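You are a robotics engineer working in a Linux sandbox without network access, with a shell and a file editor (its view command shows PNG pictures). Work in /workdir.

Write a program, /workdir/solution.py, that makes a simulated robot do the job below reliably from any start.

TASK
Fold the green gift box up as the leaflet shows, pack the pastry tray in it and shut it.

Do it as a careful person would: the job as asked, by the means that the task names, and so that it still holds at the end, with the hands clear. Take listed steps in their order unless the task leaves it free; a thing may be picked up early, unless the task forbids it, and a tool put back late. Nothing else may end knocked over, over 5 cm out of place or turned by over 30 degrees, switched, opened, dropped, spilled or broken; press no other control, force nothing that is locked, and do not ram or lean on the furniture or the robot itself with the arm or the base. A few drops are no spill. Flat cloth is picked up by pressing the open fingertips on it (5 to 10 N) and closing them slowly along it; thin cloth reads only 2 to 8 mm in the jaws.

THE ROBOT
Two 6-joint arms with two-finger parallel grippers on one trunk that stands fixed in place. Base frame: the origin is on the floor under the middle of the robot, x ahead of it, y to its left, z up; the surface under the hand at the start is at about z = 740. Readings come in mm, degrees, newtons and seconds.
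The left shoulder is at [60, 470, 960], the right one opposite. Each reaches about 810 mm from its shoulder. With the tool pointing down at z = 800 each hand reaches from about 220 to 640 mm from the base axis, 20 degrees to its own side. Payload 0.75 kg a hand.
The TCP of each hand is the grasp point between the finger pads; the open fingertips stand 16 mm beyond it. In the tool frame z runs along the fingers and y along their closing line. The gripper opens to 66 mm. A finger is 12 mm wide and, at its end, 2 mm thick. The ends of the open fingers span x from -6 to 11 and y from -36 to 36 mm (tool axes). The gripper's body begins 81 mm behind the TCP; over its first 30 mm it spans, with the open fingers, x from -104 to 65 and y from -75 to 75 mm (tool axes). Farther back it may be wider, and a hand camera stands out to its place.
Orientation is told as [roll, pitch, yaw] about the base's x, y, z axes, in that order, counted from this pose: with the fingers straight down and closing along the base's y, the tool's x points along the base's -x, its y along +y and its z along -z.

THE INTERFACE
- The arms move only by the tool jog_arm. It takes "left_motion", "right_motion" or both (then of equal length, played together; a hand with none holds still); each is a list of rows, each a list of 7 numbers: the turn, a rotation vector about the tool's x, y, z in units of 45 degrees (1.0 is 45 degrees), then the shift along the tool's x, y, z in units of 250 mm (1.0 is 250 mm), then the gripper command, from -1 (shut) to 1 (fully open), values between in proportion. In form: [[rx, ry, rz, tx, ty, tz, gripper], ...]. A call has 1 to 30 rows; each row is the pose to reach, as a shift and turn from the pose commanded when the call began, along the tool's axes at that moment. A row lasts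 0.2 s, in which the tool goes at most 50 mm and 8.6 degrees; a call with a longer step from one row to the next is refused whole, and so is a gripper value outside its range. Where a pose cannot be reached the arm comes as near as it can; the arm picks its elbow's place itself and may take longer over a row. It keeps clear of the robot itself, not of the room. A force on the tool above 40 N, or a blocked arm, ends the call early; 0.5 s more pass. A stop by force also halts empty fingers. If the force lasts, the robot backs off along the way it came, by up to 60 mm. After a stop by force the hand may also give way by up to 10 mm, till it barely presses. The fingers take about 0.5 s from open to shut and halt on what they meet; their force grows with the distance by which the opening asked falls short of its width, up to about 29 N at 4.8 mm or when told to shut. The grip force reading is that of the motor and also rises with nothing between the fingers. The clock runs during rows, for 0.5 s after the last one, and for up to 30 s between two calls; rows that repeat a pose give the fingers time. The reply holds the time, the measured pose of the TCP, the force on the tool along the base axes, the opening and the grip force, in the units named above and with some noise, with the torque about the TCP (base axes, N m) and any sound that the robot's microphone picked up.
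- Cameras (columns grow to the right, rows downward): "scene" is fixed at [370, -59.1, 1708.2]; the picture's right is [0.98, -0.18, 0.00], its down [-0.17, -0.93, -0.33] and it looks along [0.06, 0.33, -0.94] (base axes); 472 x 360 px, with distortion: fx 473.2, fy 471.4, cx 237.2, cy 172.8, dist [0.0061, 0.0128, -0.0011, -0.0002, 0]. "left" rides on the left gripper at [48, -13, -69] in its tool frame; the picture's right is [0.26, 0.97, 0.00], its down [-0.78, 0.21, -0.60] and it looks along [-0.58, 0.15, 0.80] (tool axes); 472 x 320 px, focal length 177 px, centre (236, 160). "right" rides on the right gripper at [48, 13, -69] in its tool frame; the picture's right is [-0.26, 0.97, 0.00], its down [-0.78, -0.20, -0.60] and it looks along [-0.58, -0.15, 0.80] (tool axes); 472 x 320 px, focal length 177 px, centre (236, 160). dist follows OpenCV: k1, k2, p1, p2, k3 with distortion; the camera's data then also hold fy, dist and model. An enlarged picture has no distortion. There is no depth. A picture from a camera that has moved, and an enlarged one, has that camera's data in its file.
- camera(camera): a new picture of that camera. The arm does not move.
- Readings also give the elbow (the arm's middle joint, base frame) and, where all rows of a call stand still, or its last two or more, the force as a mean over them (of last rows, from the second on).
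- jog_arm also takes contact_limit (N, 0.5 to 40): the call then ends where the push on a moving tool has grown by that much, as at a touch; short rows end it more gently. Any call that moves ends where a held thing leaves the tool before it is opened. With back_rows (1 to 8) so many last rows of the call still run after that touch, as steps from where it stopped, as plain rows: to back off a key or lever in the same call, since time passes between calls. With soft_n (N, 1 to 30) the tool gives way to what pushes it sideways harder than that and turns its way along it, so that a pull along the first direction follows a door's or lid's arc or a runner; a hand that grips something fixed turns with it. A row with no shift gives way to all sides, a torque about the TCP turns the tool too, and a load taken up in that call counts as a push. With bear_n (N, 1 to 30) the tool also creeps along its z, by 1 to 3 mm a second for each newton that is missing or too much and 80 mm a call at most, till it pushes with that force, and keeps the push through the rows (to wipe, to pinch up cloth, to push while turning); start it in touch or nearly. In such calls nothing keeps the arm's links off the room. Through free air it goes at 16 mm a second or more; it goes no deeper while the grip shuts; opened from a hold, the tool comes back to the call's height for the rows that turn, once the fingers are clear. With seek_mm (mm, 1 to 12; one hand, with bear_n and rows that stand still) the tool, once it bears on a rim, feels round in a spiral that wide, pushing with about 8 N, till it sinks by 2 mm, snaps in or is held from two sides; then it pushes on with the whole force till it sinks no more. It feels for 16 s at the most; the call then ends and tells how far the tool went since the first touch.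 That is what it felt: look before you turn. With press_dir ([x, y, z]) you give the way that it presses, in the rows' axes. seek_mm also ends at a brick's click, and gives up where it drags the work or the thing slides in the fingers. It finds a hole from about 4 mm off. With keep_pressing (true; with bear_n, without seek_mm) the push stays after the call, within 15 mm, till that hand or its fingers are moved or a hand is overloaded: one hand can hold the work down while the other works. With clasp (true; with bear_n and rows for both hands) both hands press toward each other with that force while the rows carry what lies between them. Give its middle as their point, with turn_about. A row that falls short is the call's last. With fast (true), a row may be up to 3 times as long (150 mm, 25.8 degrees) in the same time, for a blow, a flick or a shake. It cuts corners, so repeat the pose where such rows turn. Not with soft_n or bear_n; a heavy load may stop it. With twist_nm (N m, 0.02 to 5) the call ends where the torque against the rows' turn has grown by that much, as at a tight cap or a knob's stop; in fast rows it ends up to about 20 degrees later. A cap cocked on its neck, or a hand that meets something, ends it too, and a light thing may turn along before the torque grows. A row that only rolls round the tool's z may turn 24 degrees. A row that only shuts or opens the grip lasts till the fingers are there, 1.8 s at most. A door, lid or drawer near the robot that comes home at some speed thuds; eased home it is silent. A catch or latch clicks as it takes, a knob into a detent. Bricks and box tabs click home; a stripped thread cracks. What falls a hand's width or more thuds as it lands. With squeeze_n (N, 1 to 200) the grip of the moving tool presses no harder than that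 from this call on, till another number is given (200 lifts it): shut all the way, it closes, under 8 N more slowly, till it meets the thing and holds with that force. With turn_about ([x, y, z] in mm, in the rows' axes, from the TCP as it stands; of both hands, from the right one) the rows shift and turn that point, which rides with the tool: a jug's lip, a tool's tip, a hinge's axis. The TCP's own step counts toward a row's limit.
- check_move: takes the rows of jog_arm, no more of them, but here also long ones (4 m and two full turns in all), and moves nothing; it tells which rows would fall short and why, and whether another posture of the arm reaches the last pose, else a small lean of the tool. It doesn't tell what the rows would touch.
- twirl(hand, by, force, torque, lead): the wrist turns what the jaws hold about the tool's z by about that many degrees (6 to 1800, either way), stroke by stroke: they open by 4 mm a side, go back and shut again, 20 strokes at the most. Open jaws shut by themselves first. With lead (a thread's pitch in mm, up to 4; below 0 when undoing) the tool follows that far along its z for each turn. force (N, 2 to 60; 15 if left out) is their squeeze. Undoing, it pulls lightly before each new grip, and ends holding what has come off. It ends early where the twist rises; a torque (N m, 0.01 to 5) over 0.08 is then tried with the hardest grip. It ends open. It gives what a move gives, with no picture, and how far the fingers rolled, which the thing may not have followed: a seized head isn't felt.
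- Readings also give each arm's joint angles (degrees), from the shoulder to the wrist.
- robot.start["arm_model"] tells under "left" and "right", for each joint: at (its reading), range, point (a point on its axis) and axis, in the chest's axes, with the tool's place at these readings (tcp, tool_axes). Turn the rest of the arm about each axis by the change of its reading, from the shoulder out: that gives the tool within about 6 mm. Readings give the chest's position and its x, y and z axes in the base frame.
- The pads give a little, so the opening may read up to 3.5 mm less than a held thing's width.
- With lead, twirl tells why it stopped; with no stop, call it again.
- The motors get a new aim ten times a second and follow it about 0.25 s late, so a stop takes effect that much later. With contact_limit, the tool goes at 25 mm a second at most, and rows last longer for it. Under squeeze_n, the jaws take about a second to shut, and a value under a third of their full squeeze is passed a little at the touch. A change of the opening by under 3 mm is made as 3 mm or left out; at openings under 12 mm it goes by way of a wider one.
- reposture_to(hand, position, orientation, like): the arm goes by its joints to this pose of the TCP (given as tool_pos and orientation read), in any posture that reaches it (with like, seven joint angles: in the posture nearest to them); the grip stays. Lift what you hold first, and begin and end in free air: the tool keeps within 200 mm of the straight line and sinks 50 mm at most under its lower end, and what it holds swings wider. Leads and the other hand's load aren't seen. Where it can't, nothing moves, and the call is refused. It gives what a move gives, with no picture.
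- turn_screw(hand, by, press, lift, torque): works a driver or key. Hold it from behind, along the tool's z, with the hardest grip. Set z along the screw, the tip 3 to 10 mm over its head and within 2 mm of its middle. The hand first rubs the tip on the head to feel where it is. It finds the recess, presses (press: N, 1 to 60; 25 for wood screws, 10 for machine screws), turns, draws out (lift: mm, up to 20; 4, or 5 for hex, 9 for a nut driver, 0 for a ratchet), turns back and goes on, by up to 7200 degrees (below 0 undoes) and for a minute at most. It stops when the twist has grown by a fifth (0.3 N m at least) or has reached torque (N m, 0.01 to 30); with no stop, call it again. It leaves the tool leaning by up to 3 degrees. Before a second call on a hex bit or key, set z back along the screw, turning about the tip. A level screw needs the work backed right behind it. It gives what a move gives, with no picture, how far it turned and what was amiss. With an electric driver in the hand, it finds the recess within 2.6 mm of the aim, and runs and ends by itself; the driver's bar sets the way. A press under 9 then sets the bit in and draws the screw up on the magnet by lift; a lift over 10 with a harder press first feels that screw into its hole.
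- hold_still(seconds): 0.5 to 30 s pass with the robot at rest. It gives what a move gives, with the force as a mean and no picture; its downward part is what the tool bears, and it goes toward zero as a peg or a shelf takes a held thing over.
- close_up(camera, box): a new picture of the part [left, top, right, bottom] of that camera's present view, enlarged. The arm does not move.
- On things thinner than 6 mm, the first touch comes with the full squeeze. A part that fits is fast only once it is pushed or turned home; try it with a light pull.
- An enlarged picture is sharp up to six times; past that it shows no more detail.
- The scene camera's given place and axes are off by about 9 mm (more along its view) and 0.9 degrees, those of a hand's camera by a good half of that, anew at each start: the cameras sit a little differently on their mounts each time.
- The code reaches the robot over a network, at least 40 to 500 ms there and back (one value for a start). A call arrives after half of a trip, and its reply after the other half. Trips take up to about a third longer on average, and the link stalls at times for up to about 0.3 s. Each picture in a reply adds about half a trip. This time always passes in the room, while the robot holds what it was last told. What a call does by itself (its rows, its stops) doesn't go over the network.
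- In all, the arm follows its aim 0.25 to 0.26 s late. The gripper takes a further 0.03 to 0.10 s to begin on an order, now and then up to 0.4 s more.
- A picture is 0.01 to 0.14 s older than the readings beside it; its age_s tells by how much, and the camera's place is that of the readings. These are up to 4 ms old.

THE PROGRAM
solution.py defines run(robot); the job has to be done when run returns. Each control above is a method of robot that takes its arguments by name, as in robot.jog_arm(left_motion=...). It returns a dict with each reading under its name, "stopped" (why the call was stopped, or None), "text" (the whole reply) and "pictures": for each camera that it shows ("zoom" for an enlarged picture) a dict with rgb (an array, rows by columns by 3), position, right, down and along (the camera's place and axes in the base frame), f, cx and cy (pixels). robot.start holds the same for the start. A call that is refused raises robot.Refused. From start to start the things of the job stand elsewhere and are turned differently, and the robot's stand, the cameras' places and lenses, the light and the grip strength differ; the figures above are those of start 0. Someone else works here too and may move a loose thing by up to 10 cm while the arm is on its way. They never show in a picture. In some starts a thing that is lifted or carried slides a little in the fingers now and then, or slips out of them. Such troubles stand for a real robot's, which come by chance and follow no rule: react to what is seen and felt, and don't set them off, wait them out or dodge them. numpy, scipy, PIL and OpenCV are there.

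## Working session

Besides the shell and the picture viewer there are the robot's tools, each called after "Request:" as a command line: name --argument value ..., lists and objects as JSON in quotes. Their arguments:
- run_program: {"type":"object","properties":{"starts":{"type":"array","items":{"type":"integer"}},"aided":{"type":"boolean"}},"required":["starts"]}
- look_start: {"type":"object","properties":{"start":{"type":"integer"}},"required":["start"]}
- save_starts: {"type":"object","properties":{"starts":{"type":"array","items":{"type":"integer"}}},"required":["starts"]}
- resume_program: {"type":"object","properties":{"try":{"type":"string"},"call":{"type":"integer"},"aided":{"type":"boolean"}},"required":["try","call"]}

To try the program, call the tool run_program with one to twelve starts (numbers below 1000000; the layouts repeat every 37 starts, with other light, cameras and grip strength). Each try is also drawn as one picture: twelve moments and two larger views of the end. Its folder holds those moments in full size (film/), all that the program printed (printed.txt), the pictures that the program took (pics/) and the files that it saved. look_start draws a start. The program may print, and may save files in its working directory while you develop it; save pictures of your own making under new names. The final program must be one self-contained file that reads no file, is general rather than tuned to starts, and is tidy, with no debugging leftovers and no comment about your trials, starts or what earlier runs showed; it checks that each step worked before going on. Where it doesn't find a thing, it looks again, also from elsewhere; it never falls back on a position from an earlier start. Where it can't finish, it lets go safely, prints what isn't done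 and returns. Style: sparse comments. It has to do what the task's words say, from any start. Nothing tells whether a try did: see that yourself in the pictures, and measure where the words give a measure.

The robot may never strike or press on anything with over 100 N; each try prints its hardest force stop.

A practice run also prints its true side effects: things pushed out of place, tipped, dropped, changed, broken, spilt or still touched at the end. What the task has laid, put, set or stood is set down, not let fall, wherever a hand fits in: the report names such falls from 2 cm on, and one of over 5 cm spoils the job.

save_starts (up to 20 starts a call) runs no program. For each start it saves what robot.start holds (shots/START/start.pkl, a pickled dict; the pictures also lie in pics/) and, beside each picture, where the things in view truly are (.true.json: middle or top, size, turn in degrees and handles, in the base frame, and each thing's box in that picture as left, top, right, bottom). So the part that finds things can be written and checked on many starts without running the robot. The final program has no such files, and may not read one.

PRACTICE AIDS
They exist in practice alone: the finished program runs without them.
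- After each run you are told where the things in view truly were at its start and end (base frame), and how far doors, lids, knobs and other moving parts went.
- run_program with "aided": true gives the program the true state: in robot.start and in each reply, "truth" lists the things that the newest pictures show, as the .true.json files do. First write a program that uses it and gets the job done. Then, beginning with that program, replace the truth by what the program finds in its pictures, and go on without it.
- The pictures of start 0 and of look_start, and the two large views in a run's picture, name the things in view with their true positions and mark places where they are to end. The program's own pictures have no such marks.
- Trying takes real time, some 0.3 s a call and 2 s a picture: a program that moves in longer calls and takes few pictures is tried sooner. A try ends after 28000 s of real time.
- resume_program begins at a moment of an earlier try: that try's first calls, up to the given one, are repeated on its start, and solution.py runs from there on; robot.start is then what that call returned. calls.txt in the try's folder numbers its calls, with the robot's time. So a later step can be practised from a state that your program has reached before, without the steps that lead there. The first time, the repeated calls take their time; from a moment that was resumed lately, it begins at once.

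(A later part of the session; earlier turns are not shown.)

```bash
cd /workdir && cat src/see.py src/fing.py src/eyes.py src/tray.py
```

```text
PIXEL = 0.5


class View:
    """A picture and its pinhole camera."""

    def __init__(self, picture):
        self.rgb = np.asarray(picture['rgb'], np.float32)
        self.p = np.array(picture['position'], float)
        self.R = Rotation.from_matrix(np.array([picture[k] for k in ('right', 'down', 'along')]).T).as_matrix()
        self.f = np.array([picture['f'], picture.get('fy', picture['f'])])
        self.c = np.array([picture['cx'], picture['cy']])
        red, green, _ = cv2.GaussianBlur(self.rgb, (0, 0), 0.6).transpose(2, 0, 1)
        pale = (red > 0.6 * np.percentile(red, 98)) & (red > 0.85 * green) & (red < 1.5 * green)
        if pale.mean() > 0.02:
            red = red * np.median(green[pale] / red[pale]) * 1.1
        self.tint, self.light = green - red, green + red
        self.green = self.tint / (self.light + 12)
        self.size = np.array(self.tint.shape[::-1])

    def project(self, points, pose=None):
        p, R = pose or (self.p, self.R)
        local = (np.asarray(points) - p) @ R
        return self.c + self.f * local[..., :2] / np.maximum(local[..., 2:], 5)

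    def on_plane(self, pixels, z):
        rays = (np.asarray(pixels, float) - self.c) / self.f @ self.R.T[:2] + self.R[:, 2]
        return self.p + rays * (z - self.p[2]) / rays[..., 2:]

    def sample(self, image, pixels):
        pixels = np.asarray(pixels, np.float32) - PIXEL
        return cv2.remap(image, pixels[..., 0], pixels[..., 1], cv2.INTER_LINEAR, borderMode=cv2.BORDER_REPLICATE)

    def holds(self, pixels, margin=3):
        return ((pixels > margin) & (pixels < self.size - margin)).all(-1)

    def edges(self, pixels, normals, reach):
        """How far along each normal the green card gives way to the lighter table, and where it does at all."""
        steps = np.arange(-reach - 4, reach + 4.1, 0.5)
        line = pixels[:, None] + steps[:, None] * normals[:, None]
        green, tint, light = (self.sample(image, line) for image in (self.green, self.tint, self.light))
        inner, outer = slice(0, -12), slice(12, None)
        drop = tint[:, 4:-8] - tint[:, 8:-4]
        fine = (green[:, inner] > 0.12) & (green[:, outer] < 0.06) & (light[:, outer] > 1.1 * light[:, inner])
        fine &= self.holds(line[:, inner], 1) & self.holds(line[:, outer], 1)
        score = np.where(fine, drop, 0) / (1 + (steps[6:-6] / reach) ** 2)
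        best = score.argmax(1)
        rows = np.arange(len(pixels))[:, None]
        window = tint[rows, best[:, None] + np.arange(13)]
        share = np.clip((window - window[:, -1:]) / np.maximum(window[:, :1] - window[:, -1:], 1), 0, 1)
        return steps[best] + 0.5 * (share.sum(1) - 0.5), score.max(1) > 0


def make_samples(spacing=4):
    samples = []
    for index, (_, _, _, outline) in enumerate(PANELS.values()):
        for a, b in zip(outline, np.roll(outline, -1, 0)):
            count = max(1, round(np.linalg.norm(b - a) / spacing))
            samples += [(index, *(a + (b - a) * (k + 0.5) / count), *unit(b - a)) for k in range(count)]
    samples = np.array(samples)
    return samples[:, 0].astype(int), samples[:, 1:4], samples[:, 4:]


OWNER, RIM, RUN = make_samples()


def rim_points(frames, eye):
    """The rim samples and their directions, on the face of each panel that the eye sees."""
    R, t = (np.array(part)[OWNER] for part in zip(*frames.values()))
    points = np.einsum('nij,nj->ni', R, RIM) + t
    face = np.clip(8 * (R[:, :, 2] * (eye - points)).sum(1) / np.linalg.norm(eye - points, axis=1), -1, 1)
    return points + CARD / 2 * face[:, None] * R[:, :, 2], np.einsum('nij,nj->ni', R, RUN)


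def silhouette(view, frames, pose=None):
    mask = np.zeros(view.tint.shape, np.uint8)
    eye, axes = pose or (view.p, view.R)
    for name, (R, t) in frames.items():
        corners = PANELS[name][3] @ R.T + t
        corners += CARD / 2 * R[:, 2] * np.sign(R[:, 2] @ (eye - corners[0]))
        depth = (corners - eye) @ axes[:, 2] - 8
        kept = []
        for a, b, da, db in zip(corners, np.roll(corners, -1, 0), depth, np.roll(depth, -1)):
            kept += [a] * int(da > 0) + [a + (b - a) * da / (da - db or 1)] * int(da * db < 0)
        if kept:
            cv2.fillPoly(mask, [np.round((view.project(kept, pose) - PIXEL) * 16).astype(np.int32)], 1, shift=4)
    return mask


def outline(view, frames, pose=None):
    """Indices, pixels and outward normals of the rim samples that lie on the silhouette."""
    eye, axes = pose or (view.p, view.R)
    points, runs = rim_points(frames, eye)
    pixels = view.project(points, pose)
    normals = (view.project(points + 0.1 * runs, pose) - pixels) @ [[0, 1], [-1, 0]]
    normals /= np.linalg.norm(normals, axis=1, keepdims=True) + 1e-9
    mask = silhouette(view, frames, pose)
    near, far = (view.sample(mask, pixels[:, None] + np.array([k, 2 * k])[:, None] * normals[:, None]) for k in (1.8, -1.8))
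    normals[near[:, 0] > far[:, 0]] *= -1
    keep = (near[:, 0] != far[:, 0]) & (np.minimum(near[:, 1], far[:, 1]) == 0) & view.holds(pixels)
    keep &= (points - eye) @ axes[:, 2] > 20
    return np.flatnonzero(keep), pixels[keep], normals[keep]


def fit_edges(views, scene, x, spread, reaches):
    """Fit x so that scene(x), which gives the panel frames and a pose for each view, meets the seen edges."""
    x0, x, spread = np.array(x, float), np.array(x, float), np.array(spread, float)
    for reach in reaches:
        frames, poses = scene(x)
        found = []
        for view, pose in zip(views, poses):
            index, pixels, normals = outline(view, frames, pose)
            gap, seen = view.edges(pixels, normals, reach) if len(index) else (np.zeros(0), np.zeros(0, bool))
            found.append((index[seen], (pixels + gap[:, None] * normals)[seen], normals[seen]))

        def misses(x):
            frames, poses = scene(x)
            return np.concatenate([((view.project(rim_points(frames, pose[0])[0][index], pose) - pixels) * normals).sum(1)
                                   for view, pose, (index, pixels, normals) in zip(views, poses, found)])

        miss = misses(x)
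        J = np.array([(misses(x + 0.01 * d) - miss) / 0.01 for d in np.diag(spread)]).T
        step, noise = np.zeros(len(x)), max(0.5, reach / 5)
        for scale in (3 * noise, 1.5 * noise, noise, noise):
            weight = 1 / (1 + ((miss + J @ step) / scale) ** 2) ** 2 / (3 * noise) ** 2
            info = J.T @ (weight[:, None] * J) + np.eye(len(x))
            step = -np.linalg.solve(info, J.T @ (weight * miss) + (x - x0) / spread)
        x = x + step * spread
    return x, int((np.abs(miss + J @ step) < 1.2).sum()), info / np.outer(spread, spread)
MOUNT = {side: (np.array([48.5, -13.0 * s, -69.0]),
                Rotation.from_matrix(np.array([[0.256 * s, 0.967, 0], [-0.7755, 0.205 * s, -0.597],
                                               [-0.577, 0.153 * s, 0.802]]).T).as_matrix())
         for side, s in SIDES.items()}
FINGER = np.array([[14.5, 6.0, 0.0], [8.4, 0.0, 16.4], [-1.8, 0.0, 16.4], [-8.5, 0.0, 0.0]])


def finger_points(width, sign):
    return (FINGER + [0, width / 2, 0]) * [1, sign, 1]


def finger_corners(view, hand, width, sign):
    """Pixels of the two corners of one fingertip in its own hand's camera, or None."""
    guess = view.project(finger_points(width, sign), MOUNT[hand])
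    shade = np.log(cv2.GaussianBlur(view.rgb[..., 1], (0, 0), 0.6) + 10)
    share = np.linspace(0.15, 0.85, 12)[:, None]
    sides = []
    for a, b in zip(guess, guess[1:]):
        normal = unit(b - a) @ [[0, 1], [-1, 0]] * sign
        sides.append((a + share * (b - a), normal))
    shifts = np.mgrid[-24:25, -24:25].reshape(2, -1).T[:, None]
    contrast = sum(np.minimum(view.sample(shade, shifts + points + 3 * normal)
                              - view.sample(shade, shifts + points - 3 * normal), 0.8).mean(1) for points, normal in sides)
    if contrast.max() < 1.2:
        return None
    lines, steps = [], np.arange(-5, 5.1, 0.25)
    for points, normal in sides:
        points = points + shifts[contrast.argmax()]
        for _ in range(2):
            profile = view.sample(view.rgb[..., 1], points[:, None] + steps[:, None] * normal)
            low, high = profile[:, :5].mean(1, keepdims=True), profile[:, -5:].mean(1, keepdims=True)
            gap = 5.125 - 0.25 * np.clip((profile - low) / np.maximum(high - low, 1), 0, 1).sum(1)
            index = np.arange(len(gap)) - 5.5
            slope = np.median((gap[6:] - gap[:6]) / 6)
            points = points + (np.median(gap - slope * index) + slope * index)[:, None] * normal
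        lines.append(np.cross([*points[0], 1], [*points[-1], 1]))
    corners = np.array([np.cross(a, b) for a, b in zip(lines, lines[1:])])
    return corners[:, :2] / corners[:, 2:]
def find_flat(view):
    """Place and heading of the flat blank in a scene picture, or None."""
    cell = 4.0
    x, y = np.meshgrid(np.arange(-150, 950, cell), np.arange(-700, 800, cell), indexing='ij')
    pixels = view.project(np.dstack([x, y, np.full_like(x, TABLE)]))
    green, light = view.sample(view.green, pixels), view.sample(view.light, pixels)
    lit = light > 0.4 * np.percentile(view.light, 80)
    votes = (view.holds(pixels, 0) * np.where(green > 0.1, 1.0, -1.0 * lit)).astype(np.float32)
    best = 0, None
    for yaw in range(0, 360, 5):
        shape = np.zeros((151, 151), np.uint8)
        for _, _, _, corners in PANELS.values():
            cv2.fillPoly(shape, [np.round((corners @ turn(UP, yaw).T)[:, 1::-1] / cell + 75).astype(np.int32)], 1)
        shape = 2.0 * shape - cv2.dilate(shape, np.ones((11, 11)))
        score = cv2.matchTemplate(votes, shape.astype(np.float32), cv2.TM_CCORR) / np.abs(shape).sum()
        i, j = np.unravel_index(score.argmax(), score.shape)
        if score[i, j] > max(best[0], 0.4):
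            best = score[i, j], (x[i + 75, j + 75], y[i + 75, j + 75], (yaw + 180) % 360 - 180)
    return best[1]


def nudged(pose, x):
    return pose[0] + x[:3], rot(np.radians(x[3:6])) @ pose[1]


def sight_blank(view, box, spread, reach):
    """Pose of a camera in the frame of the flat blank and the root of its information, or None."""
    frames, best = box.frames(), (None, 60, None)
    for guess in np.vstack([np.zeros(6), np.random.default_rng(0).normal(0, 0.45, (6 * (reach > 12), 6)) * spread]):
        reaches = [r for r in (24, 16, 10, 6, 4, 3, 3) if r <= reach]
        fit = fit_edges([view], lambda x: (frames, [nudged((view.p, view.R), x)]), guess, spread, reaches)
        best = max(best, fit, key=lambda fit: fit[1])
    if best[0] is None:
        return None
    (p, R), (axes, origin) = nudged((view.p, view.R), best[0]), frames['base']
    cover = np.linalg.inv(best[2]) + np.diag([0.4] * 3 + [0.08] * 3) ** 2
    return axes.T @ (p - origin), axes.T @ R, np.linalg.cholesky(np.linalg.inv(cover)).T


class Eyes:
    """The three cameras, calibrated together with the arms on the flat blank."""

    ARM_SPREAD = np.array([1.5, 1.5, 1.5, 2.5, 2.5, 2.5, 3, 3, 2, 5, 5, 7, 0.5, 0.5, 0.5])
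    SCENE_SPREAD = np.array([7, 7, 12, 0.8, 0.8, 0.8])

    def __init__(self, rig):
        self.rig, self.robot = rig, rig.robot
        self.nominal = View(rig.robot.start['pictures']['scene'])
        self.errors = np.zeros(6)
        self.sightings, self.places, self.fingers = [], [], []
        self.told_mounts = {}
        for name, arm in rig.arms.items():
            view, (p, R) = View(rig.robot.start['pictures'][name]), arm.told
            self.told_mounts[name] = R.T @ (view.p - p), R.T @ view.R

    def scene(self, points=None):
        """A scene picture, enlarged to the given points if there are any."""
        if points is None:
            view = View(self.robot.camera(camera='scene')['pictures']['scene'])
        else:
            pixels = self.nominal.project(points, nudged((self.nominal.p, self.nominal.R), self.errors))
            middle = (pixels.min(0) + pixels.max(0)) / 2
            half = self.nominal.size / 2 * np.clip(((np.ptp(pixels, axis=0) + 20) / self.nominal.size).max(), 0.2, 1)
            middle = np.clip(middle, half, self.nominal.size - half)
            view = View(self.robot.close_up(camera='scene', box=np.r_[middle - half, middle + half].tolist())['pictures']['zoom'])
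        view.p, view.R = nudged((self.nominal.p, self.nominal.R), self.errors)
        return view

    def hand(self, arm):
        view = View(self.robot.camera(camera=arm.name)['pictures'][arm.name])
        offset, axes = self.told_mounts[arm.name]
        R = view.R @ axes.T
        arm.q = arm.chain.solve(view.p - R @ offset, R, arm.q)
        view.p, view.R = arm.eye()
        return view

    def find_blank(self):
        place = find_flat(self.scene())
        if place is None:
            raise Failed('the flat box is not in sight')
        return Box(*place, TABLE)

    def survey(self, box, arms):
        """Sight the flat blank with the scene camera and these hands, and refit the calibration and its place."""
        sure = len(self.places) >= 2
        view = self.scene(box.corners())
        box.fit([view], ['x', 'y', 'yaw'], [20, 20, 6], [16, 10, 6, 4])
        sighting = sight_blank(view, box, 1.5 * self.SCENE_SPREAD, 6)
        if sighting is None:
            return False
        self.sightings.append((len(self.places), None, None, *sighting))
        for arm in arms:
            view = self.hand(arm)
            sighting = sight_blank(view, box, np.repeat([7, 2.0] if sure else [20, 5.0], 3), 16 if sure else 24)
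            if sighting is not None:
                self.sightings.append((len(self.places), arm, arm.q, *sighting))
            for sign in (1, -1):
                corners = finger_corners(view, arm.name, arm.width, sign) if arm.width > 60 else None
                if corners is not None:
                    self.fingers.append((arm, finger_points(arm.width, sign)[1:3], (corners - view.c) / view.f))
        self.places.append([box.state[k] for k in ('x', 'y', 'yaw')])
        self.calibrate()
        box.state.update(zip(('x', 'y', 'yaw'), self.places[-1]))
        return True

    def calibrate(self):
        arms = list(self.rig.arms.values())
        spread = np.r_[self.ARM_SPREAD, self.ARM_SPREAD, self.SCENE_SPREAD]

        def misses(x):
            errors, places, out = dict(zip(arms, x[:30].reshape(2, 15))), x[36:].reshape(-1, 3), [x[:36] / spread]
            for index, arm, q, p, R, weight in self.sightings:
                eye, axes = arm.eye(q, errors[arm]) if arm else nudged((self.nominal.p, self.nominal.R), x[30:36])
                heading = turn(UP, places[index, 2])
                origin = np.r_[places[index, :2], TABLE + CARD / 2]
                out.append(weight @ np.r_[origin + heading @ p - eye, np.degrees(rotvec(heading @ R @ axes.T))])
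            mounts = {arm: arm.mount(errors[arm]) for arm in arms}
            for arm, points, rays in self.fingers:
                local = (points - mounts[arm][0]) @ mounts[arm][1]
                out.append(((local[:, :2] / local[:, 2:] - rays) / 0.008).ravel())
            return np.concatenate(out)

        x = np.r_[arms[0].errors, arms[1].errors, self.errors, np.ravel(self.places)]
        x = least_squares(misses, x, loss='soft_l1', f_scale=2, x_scale='jac', max_nfev=20).x
        arms[0].errors, arms[1].errors, self.errors, self.places = x[:15], x[15:30], x[30:36], x[36:].reshape(-1, 3).tolist()
        self.misfit = misses(x)
TRAY = np.array([130.0, 55.0, 28.0])


def tray_pattern(yaw, cell):
    """The tray from above: five pale crescents on a dark ground, with some table round it."""
    steps = np.arange(-round(76 / cell), round(76 / cell) + 1) * cell
    a, b, _ = (np.dstack([*np.meshgrid(steps, steps, indexing='ij'), 0 * np.outer(steps, steps)]) @ turn(UP, yaw)).transpose(2, 0, 1)
    soft = lambda depth: np.clip(0.5 + depth / max(cell, 2.5), 0, 1)
    dark = soft(64 - np.abs(a)) * soft(26.5 - np.abs(b))
    for middle in 23.2 * np.arange(-2, 3):
        dark -= soft(7.5 - 0.007 * b ** 2 - np.abs(a - middle - 8.5 + 0.017 * b ** 2)) * soft(23.5 - np.abs(b))
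    mask = ((np.abs(a) < 72) & (np.abs(b) < 35)).astype(np.float32)
    return (mask * (cv2.GaussianBlur(dark, (0, 0), 10 / cell) - dark)).astype(np.float32), mask


def match_tray(view, low, high, yaws, cell, height):
    x, y = np.meshgrid(*(np.arange(a - 78, b + 78, cell) for a, b in zip(low, high)), indexing='ij')
    pixels = view.project(np.dstack([x, y, np.full_like(x, height)]))
    blur = 0.35 * cell * view.f[0] / np.linalg.norm(view.p - [x.mean(), y.mean(), height])
    shade = np.log(view.sample(cv2.GaussianBlur(view.light, (0, 0), blur), pixels) + 15).astype(np.float32)
    known = view.holds(pixels, 0) & (view.sample(view.green, pixels) < 0.1)
    known &= shade > np.log(0.22 * np.percentile(view.light, 85) + 15)
    known = cv2.erode(known.astype(np.float32), np.ones((3, 3)))
    smooth = lambda image: cv2.GaussianBlur(image, (0, 0), 10 / cell)
    shade = (shade - smooth(shade * known) / (smooth(known) + 1e-4)) * known
    best = 0, None
    for yaw in yaws:
        pattern, mask = tray_pattern(yaw, cell)
        total = lambda image, shape: cv2.matchTemplate(image, shape, cv2.TM_CCORR)
        n, s, p = total(known, mask) + 1e-3, total(shade, mask), total(known, pattern)
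        score = (total(shade, pattern) - s * p / n) / np.sqrt(
            (np.abs(total(shade ** 2, mask) - s * s / n) + 0.002 * n) * (np.abs(total(known, pattern ** 2) - p * p / n) + 1))
        score *= np.sqrt(np.clip(n / mask.sum(), 0, 1))
        i, j = np.unravel_index(score.argmax(), score.shape)
        if score[i, j] > best[0]:
            best = score[i, j], np.array([x[i + len(mask) // 2, 0], y[0, j + len(mask) // 2], yaw])
    return best


def find_tray(view, low, high, height=TABLE + 14):
    """Middle and heading of the tray within these x and y bounds, or None."""
    score, place = match_tray(view, low, high, range(0, 360, 10), 3.0, height)
    if score < 0.3:
        return None
    score, place = match_tray(view, place[:2] - 5, place[:2] + 5, place[2] + np.arange(-8, 8.1, 1), 1.0, height)
    out('   tray', place, score)
    return place if score > 0.45 else None
```

```bash
cd /workdir && cat src/job.py src/dbg.py src/e.py res.py
```

```text
FREE = np.zeros(3)
X, Y = np.eye(3)[:2]
NEAREST = 272
TRAY_STAND = np.array([480.0, -330.0, 90.0])


def point(x, y, height):
    return np.array([x, y, TABLE + height])


def overhang(R):
    """How far the lowest corner of a fingertip lies under its middle."""
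    return 5.1 * abs(R[2, 0]) + 2 * abs(R[2, 1])


class Job:
    def __init__(self, robot):
        self.robot, self.rig = robot, Rig(robot)
        self.left, self.right = self.rig.left, self.rig.right
        self.eyes = Eyes(self.rig)
        self.box = self.tray = None

    def rest_pose(self, arm):
        return point(330, 430 * arm.side, 230), DOWN

    def withdraw(self, *arms, height=TABLE + 130):
        self.rig.travel({arm: (*self.rest_pose(arm), OPEN) for arm in arms}, height)
        for arm in arms:
            if arm.adrift:
                self.rig.place(arm, *self.rest_pose(arm))

    def look_round(self):
        for arm in (self.left, self.right):
            self.rig.place(arm, *self.rest_pose(arm))
        self.box = self.eyes.find_blank()
        self.survey([((400, 250, 340), 0), ((270, 290, 270), 75)])
        xs = self.box.corners()[:, 0]
        self.middle = np.clip((xs.min() + xs.max()) / 2 - 30, 335, 385)
        self.far = max(xs.max() - 4, self.middle + 208)

    def survey(self, stations):
        """Look at the flat blank with both hands from these wrist places and rolls, and calibrate."""
        for (x, y, height), roll in stations:
            goals = {}
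            for arm in (self.left, self.right):
                wrist = point(x, y * arm.side, height)
                back = unit(wrist - self.box.at(30, 0, 0) - 90 * arm.side * Y)
                goals[arm] = wrist - 216 * back, hand_axes(back, turn(UP, -roll * arm.side) @ Y), OPEN
            self.rig.travel(goals, rest=2)
            if not self.eyes.survey(self.box, list(goals)):
                self.withdraw(*goals)
                self.box = self.eyes.find_blank()
            say(self, 'survey', *goals)
            out('     n', len(self.eyes.sightings), len(self.eyes.fingers), 'misfit', np.abs(self.eyes.misfit).max(), self.left.errors, self.right.errors, self.eyes.errors)

    def tray_grip(self, place, leans=range(0, 41, 4)):
        """The most upright tool axes with which the right hand can take the tray there."""
        arm, tip = self.right, point(*place[:2], 9)
        toward = np.degrees(np.arctan2(*(arm.shoulder - tip)[1::-1]))
        for lean in leans:
            options = []
            for sign in (1, -1):
                R = hand_axes(leaning(toward, lean), sign * turn(UP, place[2]) @ Y)
                postures = [arm.posture(tip + 20 * R[:, 0] * (h > 0) + h * UP, R) for h in (0, 110)]
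                if all(q is not None for q in postures):
                    options.append((abs(postures[0][5]) + 9 * (tip[0] + 104 * -R[0, 0] < 200), R))
            if options:
                return min(options, key=lambda option: option[0])[1]
        raise Failed('the tray is out of reach')

    def see_tray(self):
        """Bring the open right hand over the tray and find it with that hand's camera."""
        arm = self.right
        for attempt in range(5):
            R = self.tray_grip(self.tray)
            self.rig.travel({arm: (point(*self.tray[:2], 119) + 20 * R[:, 0], R, OPEN)}, rest=2)
            place = find_tray(self.eyes.hand(arm), self.tray[:2] - 110, self.tray[:2] + 110)
            if place is None:
                self.withdraw(arm)
                self.search_tray()
                continue
            moved, self.tray = place - self.tray, place
            if np.hypot(*moved[:2]) < 20 and abs(np.sin(np.radians(moved[2]))) < 0.2:
                return
        raise Failed('the tray could not be seen closely')

    def search_tray(self):
        bounds = [180, -520], [700, 250]
        self.tray = find_tray(self.eyes.scene(), *bounds)
        for x, y in (400, -330), (480, -150), (330, -150):
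            if self.tray is None:
                self.rig.travel({self.right: (point(x, y, 200), DOWN, OPEN)}, TABLE + 200, rest=2)
                self.tray = find_tray(self.eyes.hand(self.right), *bounds)
        if self.tray is None:
            raise Failed('the tray is not in sight')

    def pick_tray(self):
        arm = self.right
        for attempt in range(4):
            self.see_tray()
            R, tip = self.tray_grip(self.tray), point(*self.tray[:2], 0)
            tip[2] += 8 + 27 * abs(R[2, 1])
            self.rig.move({arm: [(tip - 55 * R[:, 2], R), (tip - 35 * R[:, 2],)]}, rest=1)
            say(self, 'above tray', arm)
            if not self.rig.move({arm: [(tip,)]}, speed=60, rest=1) and arm.pose()[0][2] < tip[2] + 9:
                say(self, 'at tray', arm)
                arm.grip = 0
                self.rig.move({arm: [(tip,)]}, rest=5, squeeze_n=6)
                say(self, 'gripped', arm)
                if 47 < arm.width < 60:
                    self.rig.move({arm: [(tip + 45 * UP,)]}, speed=70)
                    say(self, 'lifted', arm)
                    if arm.width > 47:
                        return
            self.rig.move({arm: [(None, None, OPEN), (arm.aim()[0] + 60 * UP,)]}, squeeze_n=200)
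        raise Failed('the tray could not be picked up')

    def clear_tray(self):
        """Stand the tray beside the room that the folding needs."""
        arm = self.right
        self.withdraw(self.left, arm)
        self.search_tray()
        if self.tray[0] > 450 and self.tray[1] < -310:
            return
        self.pick_tray()
        R, tip = self.tray_grip(TRAY_STAND), point(*TRAY_STAND[:2], 8)
        self.rig.travel({arm: (tip + 15 * UP, R)}, TABLE + 55)
        self.rig.move({arm: [(tip - 1.5 * UP,)]}, speed=30, rest=1)
        say(self, 'set down', arm)
        self.rig.move({arm: [(None, None, OPEN)]}, rest=2, squeeze_n=200)
        self.rig.move({arm: [(tip + 70 * UP,)]})
        self.tray = TRAY_STAND.copy()
        self.withdraw(arm)

    def place_of_box(self):
        return np.array([self.box.state[k] for k in ('x', 'y', 'yaw')])

    def near(self, goal, gap, angle):
        off = self.place_of_box() - goal
        return np.hypot(*off[:2]) < gap and abs(off[2]) < angle

    def pressing(self, arm, spots, path):
        """Fingertip poses that follow the first of these spots which the arm can reach all along the blank's path."""
        for spot in spots:
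            tips = [point(x, y, CARD) + turn(UP, yaw) @ [*spot, 0] for x, y, yaw in path]
            for lean in (10, 20, 30, 38):
                R = hand_axes(leaning((80 + lean) * arm.side, lean), Y)
                if min(tip[0] for tip in tips) > NEAREST and all(
                        arm.posture(tip, R) is not None for tip in [tips[0] + 60 * UP, *tips[::3], tips[-1] + 50 * UP]):
                    return [(tip + overhang(R) * UP, R) for tip in tips]
        return None

    def slide(self, goal, spots):
        """Press a fingertip of each given hand on the blank and slide it, clear of the far limit."""
        start = self.place_of_box()
        corners = (self.box.corners() - self.box.at(0, 0, 0)) @ self.box.axes()
        depth = lambda yaw: (corners @ turn(UP, yaw)[0]).max()
        path = np.linspace(start, goal, 6 + int(abs(goal[2] - start[2]) / 5))
        path[1:, 0] = [min(x, self.far - depth(yaw)) for x, _, yaw in path[1:]]
        paths = {arm: self.pressing(arm, choices, path) for arm, choices in spots.items()}
        if None in paths.values():
            return False
        self.rig.travel({arm: (path[0][0] + 15 * UP, path[0][1], 0) for arm, path in paths.items()}, TABLE + 60)
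        self.rig.move({arm: [path[0], (None, None, None, -9 * UP)] for arm, path in paths.items()}, speed=40)
        say(self, 'pressed', *paths)
        self.rig.move({arm: path[1:] for arm, path in paths.items()}, speed=80, rest=1)
        say(self, 'slid', *paths)
        self.rig.move({arm: [(None, None, None, FREE), (path[-1][0] + 50 * UP,)] for arm, path in paths.items()})
        self.withdraw(*paths)
        return True

    def lay_out(self):
        """Slide the blank between the arms, its front to the right one, and calibrate there."""
        goal = np.array([self.middle, 0, 90])
        for attempt in range(8):
            self.box = self.eyes.find_blank()
            self.box.fit([self.eyes.scene(self.box.corners())], ['x', 'y', 'yaw'], [20, 20, 6], [16, 10, 6, 4, 3])
            say(self, 'blank')
            x, y, yaw = self.place_of_box()
            if self.near(goal, 22, 10):
                return self.survey([((330, 200, 300), 90), ((420, 230, 270), 10), ((290, 260, 230), 120)])
            pair = {self.left: [(150, 100), (170, 40), (78, 108), (0, 120), (100, 0)],
                    self.right: [(0, -170), (0, -120), (-78, -108), (-75, 0), (78, -108)]}
            strokes = np.clip(goal[2] + 3 - yaw, [-125, -70, -35], [125, 70, 35])
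            if abs(y) > 70 or not any(self.slide([*goal[:2], yaw + stroke], pair) for stroke in strokes):
                self.slide([*goal[:2], yaw], {self.left if y > -40 else self.right: [(u, 0) for u in (30, 80, 140, -70)]})
        raise Failed('the blank could not be laid out')
import pickle, time, copy, traceback, base64, zlib
np.set_printoptions(precision=1, suppress=True, linewidth=220)
LOG = []
JOB = []
SHORT = {'left wall top': 'Lt', 'right wall top': 'Rt', 'right inner wall': 'Ri', 'right outer wall': 'Ro', 'left inner wall': 'Li', 'left outer wall': 'Lo',
         'right front ear': 'RFe', 'right back ear': 'RBe', 'left front ear': 'LFe', 'left back ear': 'LBe', 'front wall': 'F', 'back wall': 'B', 'lid': 'lid',
         'tuck flap': 'tuck', 'left lid wing': 'Lw', 'right lid wing': 'Rw'}
def truth(reply):
    return {t['name'].replace('green gift box ', ''): t for t in reply.get('truth') or []}
def tstr(reply):
    T = truth(reply)
    s = ''
    if 'green gift box' in T:
        b = T['green gift box']; s = 'box %d,%d,%d y%d t%d' % (*b['centre'], b['yaw'] + 90, b['tilt'])
    if 'pastry tray' in T:
        b = T['pastry tray']; s += ' tray %d,%d,%d y%d t%d' % (*b['centre'], b['yaw'], b['tilt'])
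    return s + ' ' + ' '.join('%s=%.0f' % (v, T[k]['now']) for k, v in SHORT.items() if k in T and abs(T[k]['now']) > 0.5)
PLAIN = (np.ndarray, list, tuple, dict, float, int, str, type(None), np.floating)
def snapshot(job):
    keep = lambda o, skip=(): copy.deepcopy({k: v for k, v in vars(o).items() if isinstance(v, PLAIN) and k not in skip})
    return dict(arms={a.name: keep(a) for a in (job.left, job.right)}, job=keep(job), box=job.box and dict(job.box.state),
                eyes=keep(job.eyes, ('sightings', 'fingers', 'misfit', 'views')))
def TRACE(rig):
    r = rig.reply
    LOG.append(dict(r={k: v for k, v in r.items() if k != 'pictures'}, state=snapshot(JOB[0])))
    extra = [l for l in r['text'].split('\n') if 'joints allow' not in l and not l.startswith(('left_', 'right_', 'time', 'chest', 'stop', 'camera', 'picture'))]
    if extra or r['stopped']: out('   !!', (r['stopped'] or '')[:90], [e.replace('approached as far as the arm can', '')[:150] for e in extra])
OUT = open('log.txt', 'w')
def out(*a):
    print(*a, file=OUT); OUT.flush()
def bstr(box):
    s = box.state
    short = lambda k: SHORT.get(k.replace('top', 'inner') + ' wall') or SHORT.get(k) or SHORT.get(k + ' flap') or SHORT.get(k.replace('wing', 'lid wing')) or k
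    return 'est %.1f,%.1f y%.1f ' % (s['x'], s['y'], s['yaw']) + ' '.join('%s=%.0f' % (short(k), v) for k, v in s.items() if k not in ('x', 'y', 'z', 'yaw') and abs(v) > 0.5)
def say(job, label, *arms):
    rig = job.rig
    if LOG: LOG[-1]['state'] = snapshot(job)
    loc = lambda p: (p - job.box.at(0, 0, 0)) @ job.box.axes()
    out('%5.1f %s' % (rig.reply['time'], label), *['%s%s e%s F%s w%.0f' % (a.name[0], loc(a.pose()[0]), loc(a.pose()[0]) - loc(a.aim()[0]), (a.force @ job.box.axes()).round().astype(int), a.width) for a in arms],
        '|', tstr(rig.reply) if arms else tstr(rig.reply) + ' | ' + bstr(job.box))
def begin(robot):
    st = pickle.loads(zlib.decompress(base64.b64decode(STATE))) if 'STATE' in globals() else None
    if st:
        for k, v in {**st['start'], **st['r']}.items(): robot.start.setdefault(k, v)
        robot.start['arm_model'] = st['start']['arm_model']
        robot.start['pictures'] = {k: dict(st['scene'], rgb=np.zeros((360, 472, 3), np.uint8)) for k in ('scene', 'left', 'right')}
    job = Folding(robot); JOB.append(job)
    if st:
        s = st['state']
        for a in (job.left, job.right): vars(a).update(s['arms'][a.name])
        vars(job).update(s['job']); vars(job.eyes).update(s['eyes'])
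        job.box = Box(0, 0, 0, TABLE); job.box.state.update(s['box'])
    return job
VIEWS = []
def keep_views(job, views, names):
    VIEWS.append(dict(t=job.rig.reply['time'], names=names, state=dict(job.box.state), truth=truth(job.rig.reply),
                      views=[dict(rgb=v.rgb.astype(np.uint8), position=v.p, right=v.R[:, 0], down=v.R[:, 1], along=v.R[:, 2], f=v.f[0], fy=v.f[1], cx=v.c[0], cy=v.c[1]) for v in views]))
def run(robot):
    job = begin(robot)
    try:
        script(job)
    except Exception:
        out(traceback.format_exc()[-900:])
    finally:
        pickle.dump(VIEWS, open('views.pkl', 'wb'))
        scene = {k: v for k, v in robot.start['pictures']['scene'].items() if k != 'rgb'}
        pickle.dump(dict(start={k: v for k, v in robot.start.items() if k not in ('pictures', 'truth')}, scene=scene, log=LOG), open('log.pkl', 'wb'))
def script(job):
    job.square_walls('left')
    job.roll_side('left')
    if job.box.state['left outer'] < 85 or 'green gift box' not in truth(job.rig.reply) or truth(job.rig.reply)['green gift box']['tilt'] > 3: return
    job.hold(job.right, (-12, 28), job.crease('right outer').hand(-20), job.left, job.left.aim(), TABLE + 85)
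    job.roll_side('right')
import sys,pickle,glob,base64,zlib
run=glob.glob(f'runs/{sys.argv[1]}*')[0]; D=pickle.load(open(run+'/log.pkl','rb'))
t=float(sys.argv[2]) if len(sys.argv)>2 else 1e9
l=[x for x in D['log'] if x['r']['time']<=t+0.05][-1]
l=dict(l,start=D['start'],scene=D['scene'])
open('src/state.py','w').write('STATE = %r\n'%base64.b64encode(zlib.compress(pickle.dumps(l))))
print(run,l['r']['time'],[x[:60] for x in open(run+'/calls.txt') if abs(float(x.split()[1])-l['r']['time'])<0.3])
```

```bash
cd /workdir && cat src/fold1.py src/fold2.py src/fold9.py
```

```text
WALL, LID, TUCK = 55.0, 99.7, 48.7


class Crease:
    """A crease: a point on it, the way in which its panel lies when flat and the way in which it folds."""

    def __init__(self, origin, out, up):
        self.origin, self.out, self.up = origin, out, up

    def along(self, angle):
        return np.cos(np.radians(angle)) * self.out + np.sin(np.radians(angle)) * self.up

    def at(self, radius, angle, under=0.0):
        return self.origin + radius * self.along(angle) - under * self.along(angle + 90)

    def angle_of(self, place, under=0.0):
        out, up = np.array([self.out, self.up]) @ (place - self.origin)
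        return (np.degrees(np.arctan2(up, out) + under / np.hypot(out, up)) + 90) % 360 - 90

    def hand(self, lean):
        """Tool axes that lean outward and close across a level crease."""
        return hand_axes(self.along(90 - lean), self.along(-lean) * np.sign(self.out[1]))

    def finger(self, place, lean, width=OPEN):
        """The goal that brings the inner edge of the outer fingertip to the place."""
        return place - width / 2 * self.along(-lean), self.hand(lean), width


class Walls(Job):
    def crease(self, name, across=0):
        """The crease of that panel, this far along it from the box's middle line."""
        parent, at, axis, _ = PANELS[name]
        R, t = self.box.frames()[parent]
        return Crease(t + R @ (at + across * np.abs(axis)), R @ np.cross(UP, axis), R[:, 2])

    def look(self, names, spread, arms, scene=True):
        views = [self.eyes.hand(arm) for arm in arms] + ([self.eyes.scene(self.box.corners())] if scene else [])
        keep_views(self, views, names)
        count, doubt = self.box.fit(views, ['x', 'y', 'yaw'] + names, [8, 8, 3] + [spread] * len(names), [16, 10, 6, 4, 3])
        say(self, 'look %d %s' % (count, np.array(list(doubt.values()))))

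    def hold(self, holder, spot, R, worker, goal, height=TABLE + 60):
        """Press the holder's fingertips on the base while the worker takes its place."""
        tip = self.box.at(*spot, CARD)
        self.rig.travel({holder: (tip + 15 * UP, R, 0), worker: goal}, height)
        self.rig.move({holder: [(tip + overhang(R) * UP,), (None, None, None, -14 * UP)]}, speed=40)
        say(self, 'holding', holder)

    def unhold(self, holder, aside=0):
        tip, R = holder.aim()
        tip = tip - 70 * R[:, 2]
        self.rig.move({holder: [(None, None, None, FREE), (tip,), (tip + aside * holder.side * Y,)]})

    def pry(self, worker, crease, length, angle=40, heft=3):
        """Slide a finger along the table against the flat panel's edge, lift the edge by friction and let go."""
        edge = lambda a, gap=0: crease.finger(crease.at(length + gap, a, 0.9), 10)
        force = lambda a, lift: -8 * crease.along(a) + lift * crease.along(a + 90)
        self.rig.move({worker: [edge(8, 6)]})
        self.rig.move({worker: [edge(0, 4), (None, None, None, -10 * UP), (*edge(0), force(0, -3), 0.8)]}, speed=30)
        say(self, 'bearing', worker)
        length -= 1 + 1.3 * np.clip((worker.aim()[0] - worker.pose()[0]) @ crease.out, -3, 6)
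        self.rig.move({worker: [(*edge(0), force(0, -3), 0.3), (*edge(0), force(0, 0), 0.3), (*edge(3), force(3, heft / 3), 0.6)]
                       + [(*edge(a), force(a, heft)) for a in np.linspace(10, angle, 4)]}, speed=80, rest=1)
        say(self, 'pried', worker)
        self.rig.move({worker: [(*edge(angle - 10, 18), FREE)]})

    def overbend(self, arm, goal, angle_of, target):
        """Fold on till the hand's place tells the target angle, and wait there for the crease to set."""
        aim = target
        for _ in range(4):
            self.rig.move({arm: [goal(aim)]}, speed=30, rest=3)
            short = target - angle_of()
            say(self, 'over %.0f %.0f' % (aim, angle_of()), arm)
            if short < 1.5:
                break
            aim += min(short, 6)
        self.rig.take(self.robot.hold_still(seconds=4))
        say(self, 'held %.0f' % angle_of(), arm)

    def raise_front(self):
        worker, holder = self.right, self.left
        crease = self.crease('front', -28)
        self.hold(holder, (16, -28), crease.hand(-33), worker, crease.finger(crease.at(62, 0) + 25 * UP, 10))
        self.pry(worker, crease, WALL)
        self.box.state['front'] = 12
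        self.rig.move({worker: [(crease.at(75, 25), crease.hand(40), 0)]}, rest=1)
        self.look(['front'], 10, [worker, holder])
        self.fold_front()

    def fold_front(self):
        worker, holder = self.right, self.left
        crease = self.crease('front', -28)
        goal = lambda a: (crease.at(np.interp(a, [20, 70], [52, 44]), a, 3.3), None, None,
                          np.interp(a, [0, 20, 130, 150], [1, 3, 5, 10]) * crease.along(a + 90))
        self.rig.move({worker: [(crease.at(64, 0) + UP, crease.hand(40)), (crease.at(52, 0),)]}, speed=40)
        self.rig.move({worker: [goal(a) for a in np.linspace(8, 135, 9)]}, speed=60)
        self.overbend(worker, goal, lambda: crease.angle_of(worker.pose()[0], 3.3), 153)
        self.rig.move({worker: [goal(130), goal(110), (goal(85)[0], None, None, FREE), (crease.at(110, 45),)]}, speed=80, rest=1)
        self.box.state.update({'front': 89, 'left front ear': -20, 'right front ear': -20})
        self.look(['front', 'left front ear', 'right front ear'], 10, [worker, holder])
        self.unhold(holder)

    def raise_back(self):
        worker, holder = self.left, self.right
        crease = self.crease('tuck')
        R = hand_axes(leaning(-112, 40), Y)
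        self.hold(holder, (150, 0), R, worker, crease.finger(crease.at(56, 0) + 25 * UP, 10), TABLE + 75)
        self.pry(worker, crease, TUCK)
        self.box.state['tuck'] = 12
        self.rig.move({worker: [crease.finger(crease.at(70, 25), 50, 40)]}, rest=1)
        self.unhold(holder)
        self.hold(holder, (-11, 0), crease.hand(-22), worker, worker.aim(), TABLE + 20)
        self.look(['tuck'], 10, [worker])
        if self.box.state['tuck'] < 6:
            raise Failed('tuck')
        self.curl_lid()
        self.fold_back()

    def curl_lid(self):
        """Pinch the tuck and swing it up, so that the lid stays clear of the table."""
        worker = self.left
        back, tuck = self.crease('back'), self.crease('tuck')
        on_tuck = lambda wall, lid, flap, depth: back.at(WALL, wall) + LID * back.along(lid) + (TUCK - depth) * back.along(flap)
        self.rig.move({worker: [tuck.finger(tuck.at(TUCK + 9, 0) + UP, 50, 40), tuck.finger(tuck.at(TUCK - 6, 0) + UP / 2, 50, 40)]}, speed=40)
        say(self, 'under', worker)
        self.rig.move({worker: [back.finger(on_tuck(*pose) - 2 * UP, 50, 40) for pose in [(0, 0, 14, 8), (4, 10, 26, 14), (9, 24, 40, 22)]]
                       + [(on_tuck(9, 24, 40, 22), None, 0)]}, speed=60, rest=2)
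        say(self, 'tuck pinched', worker)
        goal = lambda wall, lid, flap: (on_tuck(wall, lid, flap, 22), back.hand(90 - flap))
        self.rig.move({worker: [goal(22, 42, 48), goal(40, 66, 62), goal(60, 90, 75)]}, speed=100, rest=6)
        say(self, 'swung', worker)
        self.rig.move({worker: [goal(42, 66, 60), goal(22, 38, 42), (None, None, OPEN)]}, speed=100, rest=2)
        say(self, 'curled', worker)
        self.box.state.update({'back': 22, 'lid': 14, 'tuck': 6})
        self.look(['back', 'lid', 'tuck'], 8, [worker, self.right])

    def fold_back(self):
        worker, holder = self.left, self.right
        back = self.crease('back')
        on_lid = lambda wall, lid, depth: back.at(WALL, wall) + depth * back.along(lid)
        wall0, lid0 = self.box.state['back'], self.box.state['back'] + self.box.state['lid']
        self.rig.move({worker: [(on_lid(wall0, lid0, 84), back.hand(90 - lid0))]}, speed=80)
        say(self, 'deep', worker)
        self.rig.move({worker: [(None, None, 0)]}, rest=2)
        say(self, 'pinched', worker)

        def goal(wall):
            lid = np.interp(wall, [wall0, 90, 155], [lid0, 55, 71])
            return on_lid(wall, lid, 84), back.hand(90 - lid), 0, -np.interp(wall, [23, 70, 130, 150], [1, 5, 5, 10]) * back.along(lid)

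        for part in ([40, 52, 65], [80, 95], [110, 125, 135]):
            self.rig.move({worker: [goal(a) for a in part]}, speed=50)
            say(self, 'fold', worker)
        self.overbend(worker, goal, lambda: back.angle_of(worker.pose()[0] + 84 * worker.pose()[1][:, 2]), 157)
        self.rig.move({worker: [goal(130), goal(110), (on_lid(96, 78, 84), back.hand(12), 0, FREE)]}, speed=60, rest=3)
        say(self, 'eased', worker)
        self.rig.move({worker: [(on_lid(90, 60, 84), back.hand(30)), (None, None, 40), (on_lid(90, 60, 175),)]}, speed=90, rest=1)
        say(self, 'off', worker)
        self.box.state.update({'back': 88, 'lid': -32, 'left back ear': -26, 'right back ear': -26})
        self.look(['back', 'lid', 'tuck', 'left back ear', 'right back ear'], 10, [worker, holder])
        self.unhold(holder)
class Sides(Walls):
    def turn_box(self, goal):
        """Take the box by its front wall and slide it round."""
        arm = self.right

        def grip(place):
            axes = turn(UP, place[2])
            return point(*place[:2], 0) + axes @ [-53, 45, 32], hand_axes(UP, axes[:, 0])

        path = [grip(place) for place in np.linspace(self.place_of_box(), goal, 10)]
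        self.rig.travel({arm: (path[0][0] + 45 * UP, path[0][1], 40), self.left: self.rest_pose(self.left)})
        self.rig.move({arm: [path[0], (None, None, 0)]}, speed=80, rest=2)
        say(self, 'gripped', arm)
        self.rig.move({arm: path[1:]}, speed=80, spin=30, rest=1)
        say(self, 'turned', arm)
        self.rig.move({arm: [(None, None, 40), (None, None, None, None, 0.3), (path[-1][0] + 60 * UP,)]})
        self.box.state.update(zip(('x', 'y', 'yaw'), goal))
        self.withdraw(arm)
        self.look(['front', 'back', 'lid'], 4, [arm, self.left])

    def crew(self, side):
        """The hand that works on this side of the box, and the one that holds the box."""
        return (self.right, self.left) if side == 'left' else (self.left, self.right)

    def ear_goal(self, side, wall, angle, radius=38):
        crease = self.crease(f'{side} {wall} ear', 68.5 * (1 if wall == 'back' else -1))
        outward = SIDES[side] * self.box.axes()[:, 1]
        tilt = (0.45, 0.22) if wall == 'front' else (0.58, 0.45)
        back = UP + np.interp(angle, [20, 110], [1, tilt[0]]) * outward + np.interp(angle, [70, 130], [0, tilt[1]]) * crease.up
        R = hand_axes(back, Y)
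        push = crease.along(angle + 90)
        tip = crease.at(radius, angle, CARD / 2 + 5.1 * abs(R[:, 0] @ push) + 2 * abs(R[:, 1] @ push))
        return np.r_[tip[:2], TABLE + np.interp(angle, [60, 150], [18, 10])], R, 0, 1.3 * push * (angle > -10)

    def fold_ears(self, side):
        worker, holder = self.crew(side)
        outward = SIDES[side] * self.box.axes()[:, 1]
        for wall in 'front', 'back':
            name = f'{side} {wall} ear'
            tip, R = self.ear_goal(side, wall, self.box.state[name] - 20)[:2]
            behind = tip - 28 * self.crease(name).up
            if wall == 'front':
                self.hold(holder, (-12, -40 * SIDES[side]), self.crease(side + ' outer').hand(-20), worker, (behind + 15 * UP, R, 0), TABLE + 85)
            else:
                self.rig.move({worker: [(behind + 45 * outward + 15 * UP, R)]})
            self.rig.move({worker: [(behind,), (tip,)]}, speed=80)
            say(self, 'behind', worker)
            for part in ([0, 20, 40, 60, 80], [100, 120, 135, 148]):
                self.rig.move({worker: [self.ear_goal(side, wall, a) for a in part]}, speed=60)
                say(self, 'swept', worker)
            self.rig.take(self.robot.hold_still(seconds=3))
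            say(self, 'held', worker)
            tip, R = self.ear_goal(side, wall, 60)[:2]
            self.rig.move({worker: [self.ear_goal(side, wall, a) for a in (130, 110, 90)]
                           + [(tip, R, 0, FREE), (tip + 45 * outward + 20 * UP,)]}, speed=80)
            self.box.state[name] = 85
            say(self, 'left', worker)
        self.look(['front', 'back', 'lid', f'{side} front ear', f'{side} back ear'], 8, [worker, holder])

    def square_walls(self, side):
        """Press the ears down, which draws the front and back walls upright."""
        worker, s = self.crew(side)[0], SIDES[side]
        R = self.crease(side + ' outer').hand(45)
        self.rig.move({worker: [(self.box.at(20, 135 * s, 62), R)]})
        for u in 27, -27:
            above, on = (self.box.at(u, 72 * s, height) for height in (60, 45))
            self.rig.move({worker: [(above,), (on, None, None, -5 * UP, 0.6)]}, rest=1)
            say(self, 'squared', worker)
            self.rig.move({worker: [(above, None, None, FREE)]})
        self.rig.move({worker: [(self.box.at(-20, 135 * s, 62),)]})

    def roll_side(self, side):
        worker, holder = self.crew(side)
        top = self.crease(side + ' top', -18)
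        top.origin += 3.4 * top.out
        self.rig.travel({worker: top.finger(top.at(63, 0) + 25 * UP, 10)}, TABLE + 60)
        self.pry(worker, top, 56.1, 55, 1)
        self.box.state[side + ' top'] = 8
        outer = self.crease(side + ' outer')
        self.rig.move({worker: [(outer.at(135, 0) + 25 * UP, outer.hand(50), 0)]}, rest=1)
        self.look([side + ' top'], 5, [worker])
        outer = self.crease(side + ' outer')

        def goal(wall, fold, radius, lean=None, width=None):
            inner = outer.at(55.1, wall) + 6.8 * outer.along(wall + fold / 2) + radius * outer.along(wall + fold)
            inner -= CARD / 2 * outer.along(wall + fold + 90)
            if lean is None:
                gap = outer.at(55.1 - radius, wall, CARD / 2) - inner
                lean, width = -np.degrees(np.arctan2(gap @ UP, gap @ outer.out)), np.linalg.norm(gap)
            return inner + (width / 2 + 2 * (fold < 80)) * outer.along(-lean), outer.hand(lean), width

        self.rig.move({worker: [(outer.at(124, 0) + UP,), (outer.at(107, 0) + UP / 2,)]}, speed=40)
        say(self, 'under', worker)
        for part in ([(0, 18, 45, 50, 0), (12, 25, 38, 50, 0), (30, 35, 33, 52, 25)], [(50, 50, 34, 55, 48), (65, 70, 35, 55, 58)],
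                     [(80, 90, 35, 52, 58)], [(90, 110, 37)], [(90, 130, 42)], [(90, 148, 47)]):
            self.rig.move({worker: [goal(*g) for g in part]}, speed=60)
            say(self, 'roll %s' % (part[-1],), worker)
        self.unhold(holder, 30)
        self.rig.move({worker: [goal(90, 160, 47)]}, speed=40)
        say(self, 'near', worker)
        self.rig.move({worker: [(outer.at(11, 90, -3.4), outer.hand(-4), 0)]}, speed=30, rest=4)
        say(self, 'pinched', worker)
        self.lock_side(side)

    def lock_side(self, side):
        worker, holder = self.crew(side)
        outer = self.crease(side + ' outer')
        self.rig.move({worker: [(worker.pose()[0], outer.hand(-7))]}, rest=2, squeeze_n=7)
        say(self, 'light', worker)
        self.rig.move({worker: [(None, None, None, -22 * UP)]}, rest=2)
        say(self, 'borne', worker)
        tip = worker.pose()[0]
        self.rig.move({worker: [(tip, None, None, -6 * UP), (None, None, OPEN, FREE)]}, rest=2, squeeze_n=200)
        say(self, 'opened', worker)
        rim = point(*tip[:2], 57)
        self.rig.move({worker: [(tip + 12 * outer.out + 10 * UP, outer.hand(0)), (rim + 12 * outer.out + 25 * UP,)]}, speed=80, rest=1)
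        self.box.state.update({side + ' outer': 90, side + ' top': 90, f'{side} front ear': 90, f'{side} back ear': 90})
        self.look(['front', 'back', 'lid', side + ' outer', side + ' top'], 8, [worker, holder])
        rim = self.box.at(0, 84.5 * SIDES[side], 57)
        self.rig.move({worker: [(rim + 12 * UP, None, 0)]}, rest=1)
        self.rig.move({worker: [(rim,), (None, None, None, -18 * UP)]}, speed=40, rest=1)
        say(self, 'pressed', worker)
        self.rig.move({worker: [(None, None, None, FREE), (rim + 40 * UP,)]})
        self.withdraw(worker, holder)
        self.look(['front', 'back', 'lid', side + ' outer', side + ' top'], 8, [worker, holder])
class Folding(Sides):
    pass
```

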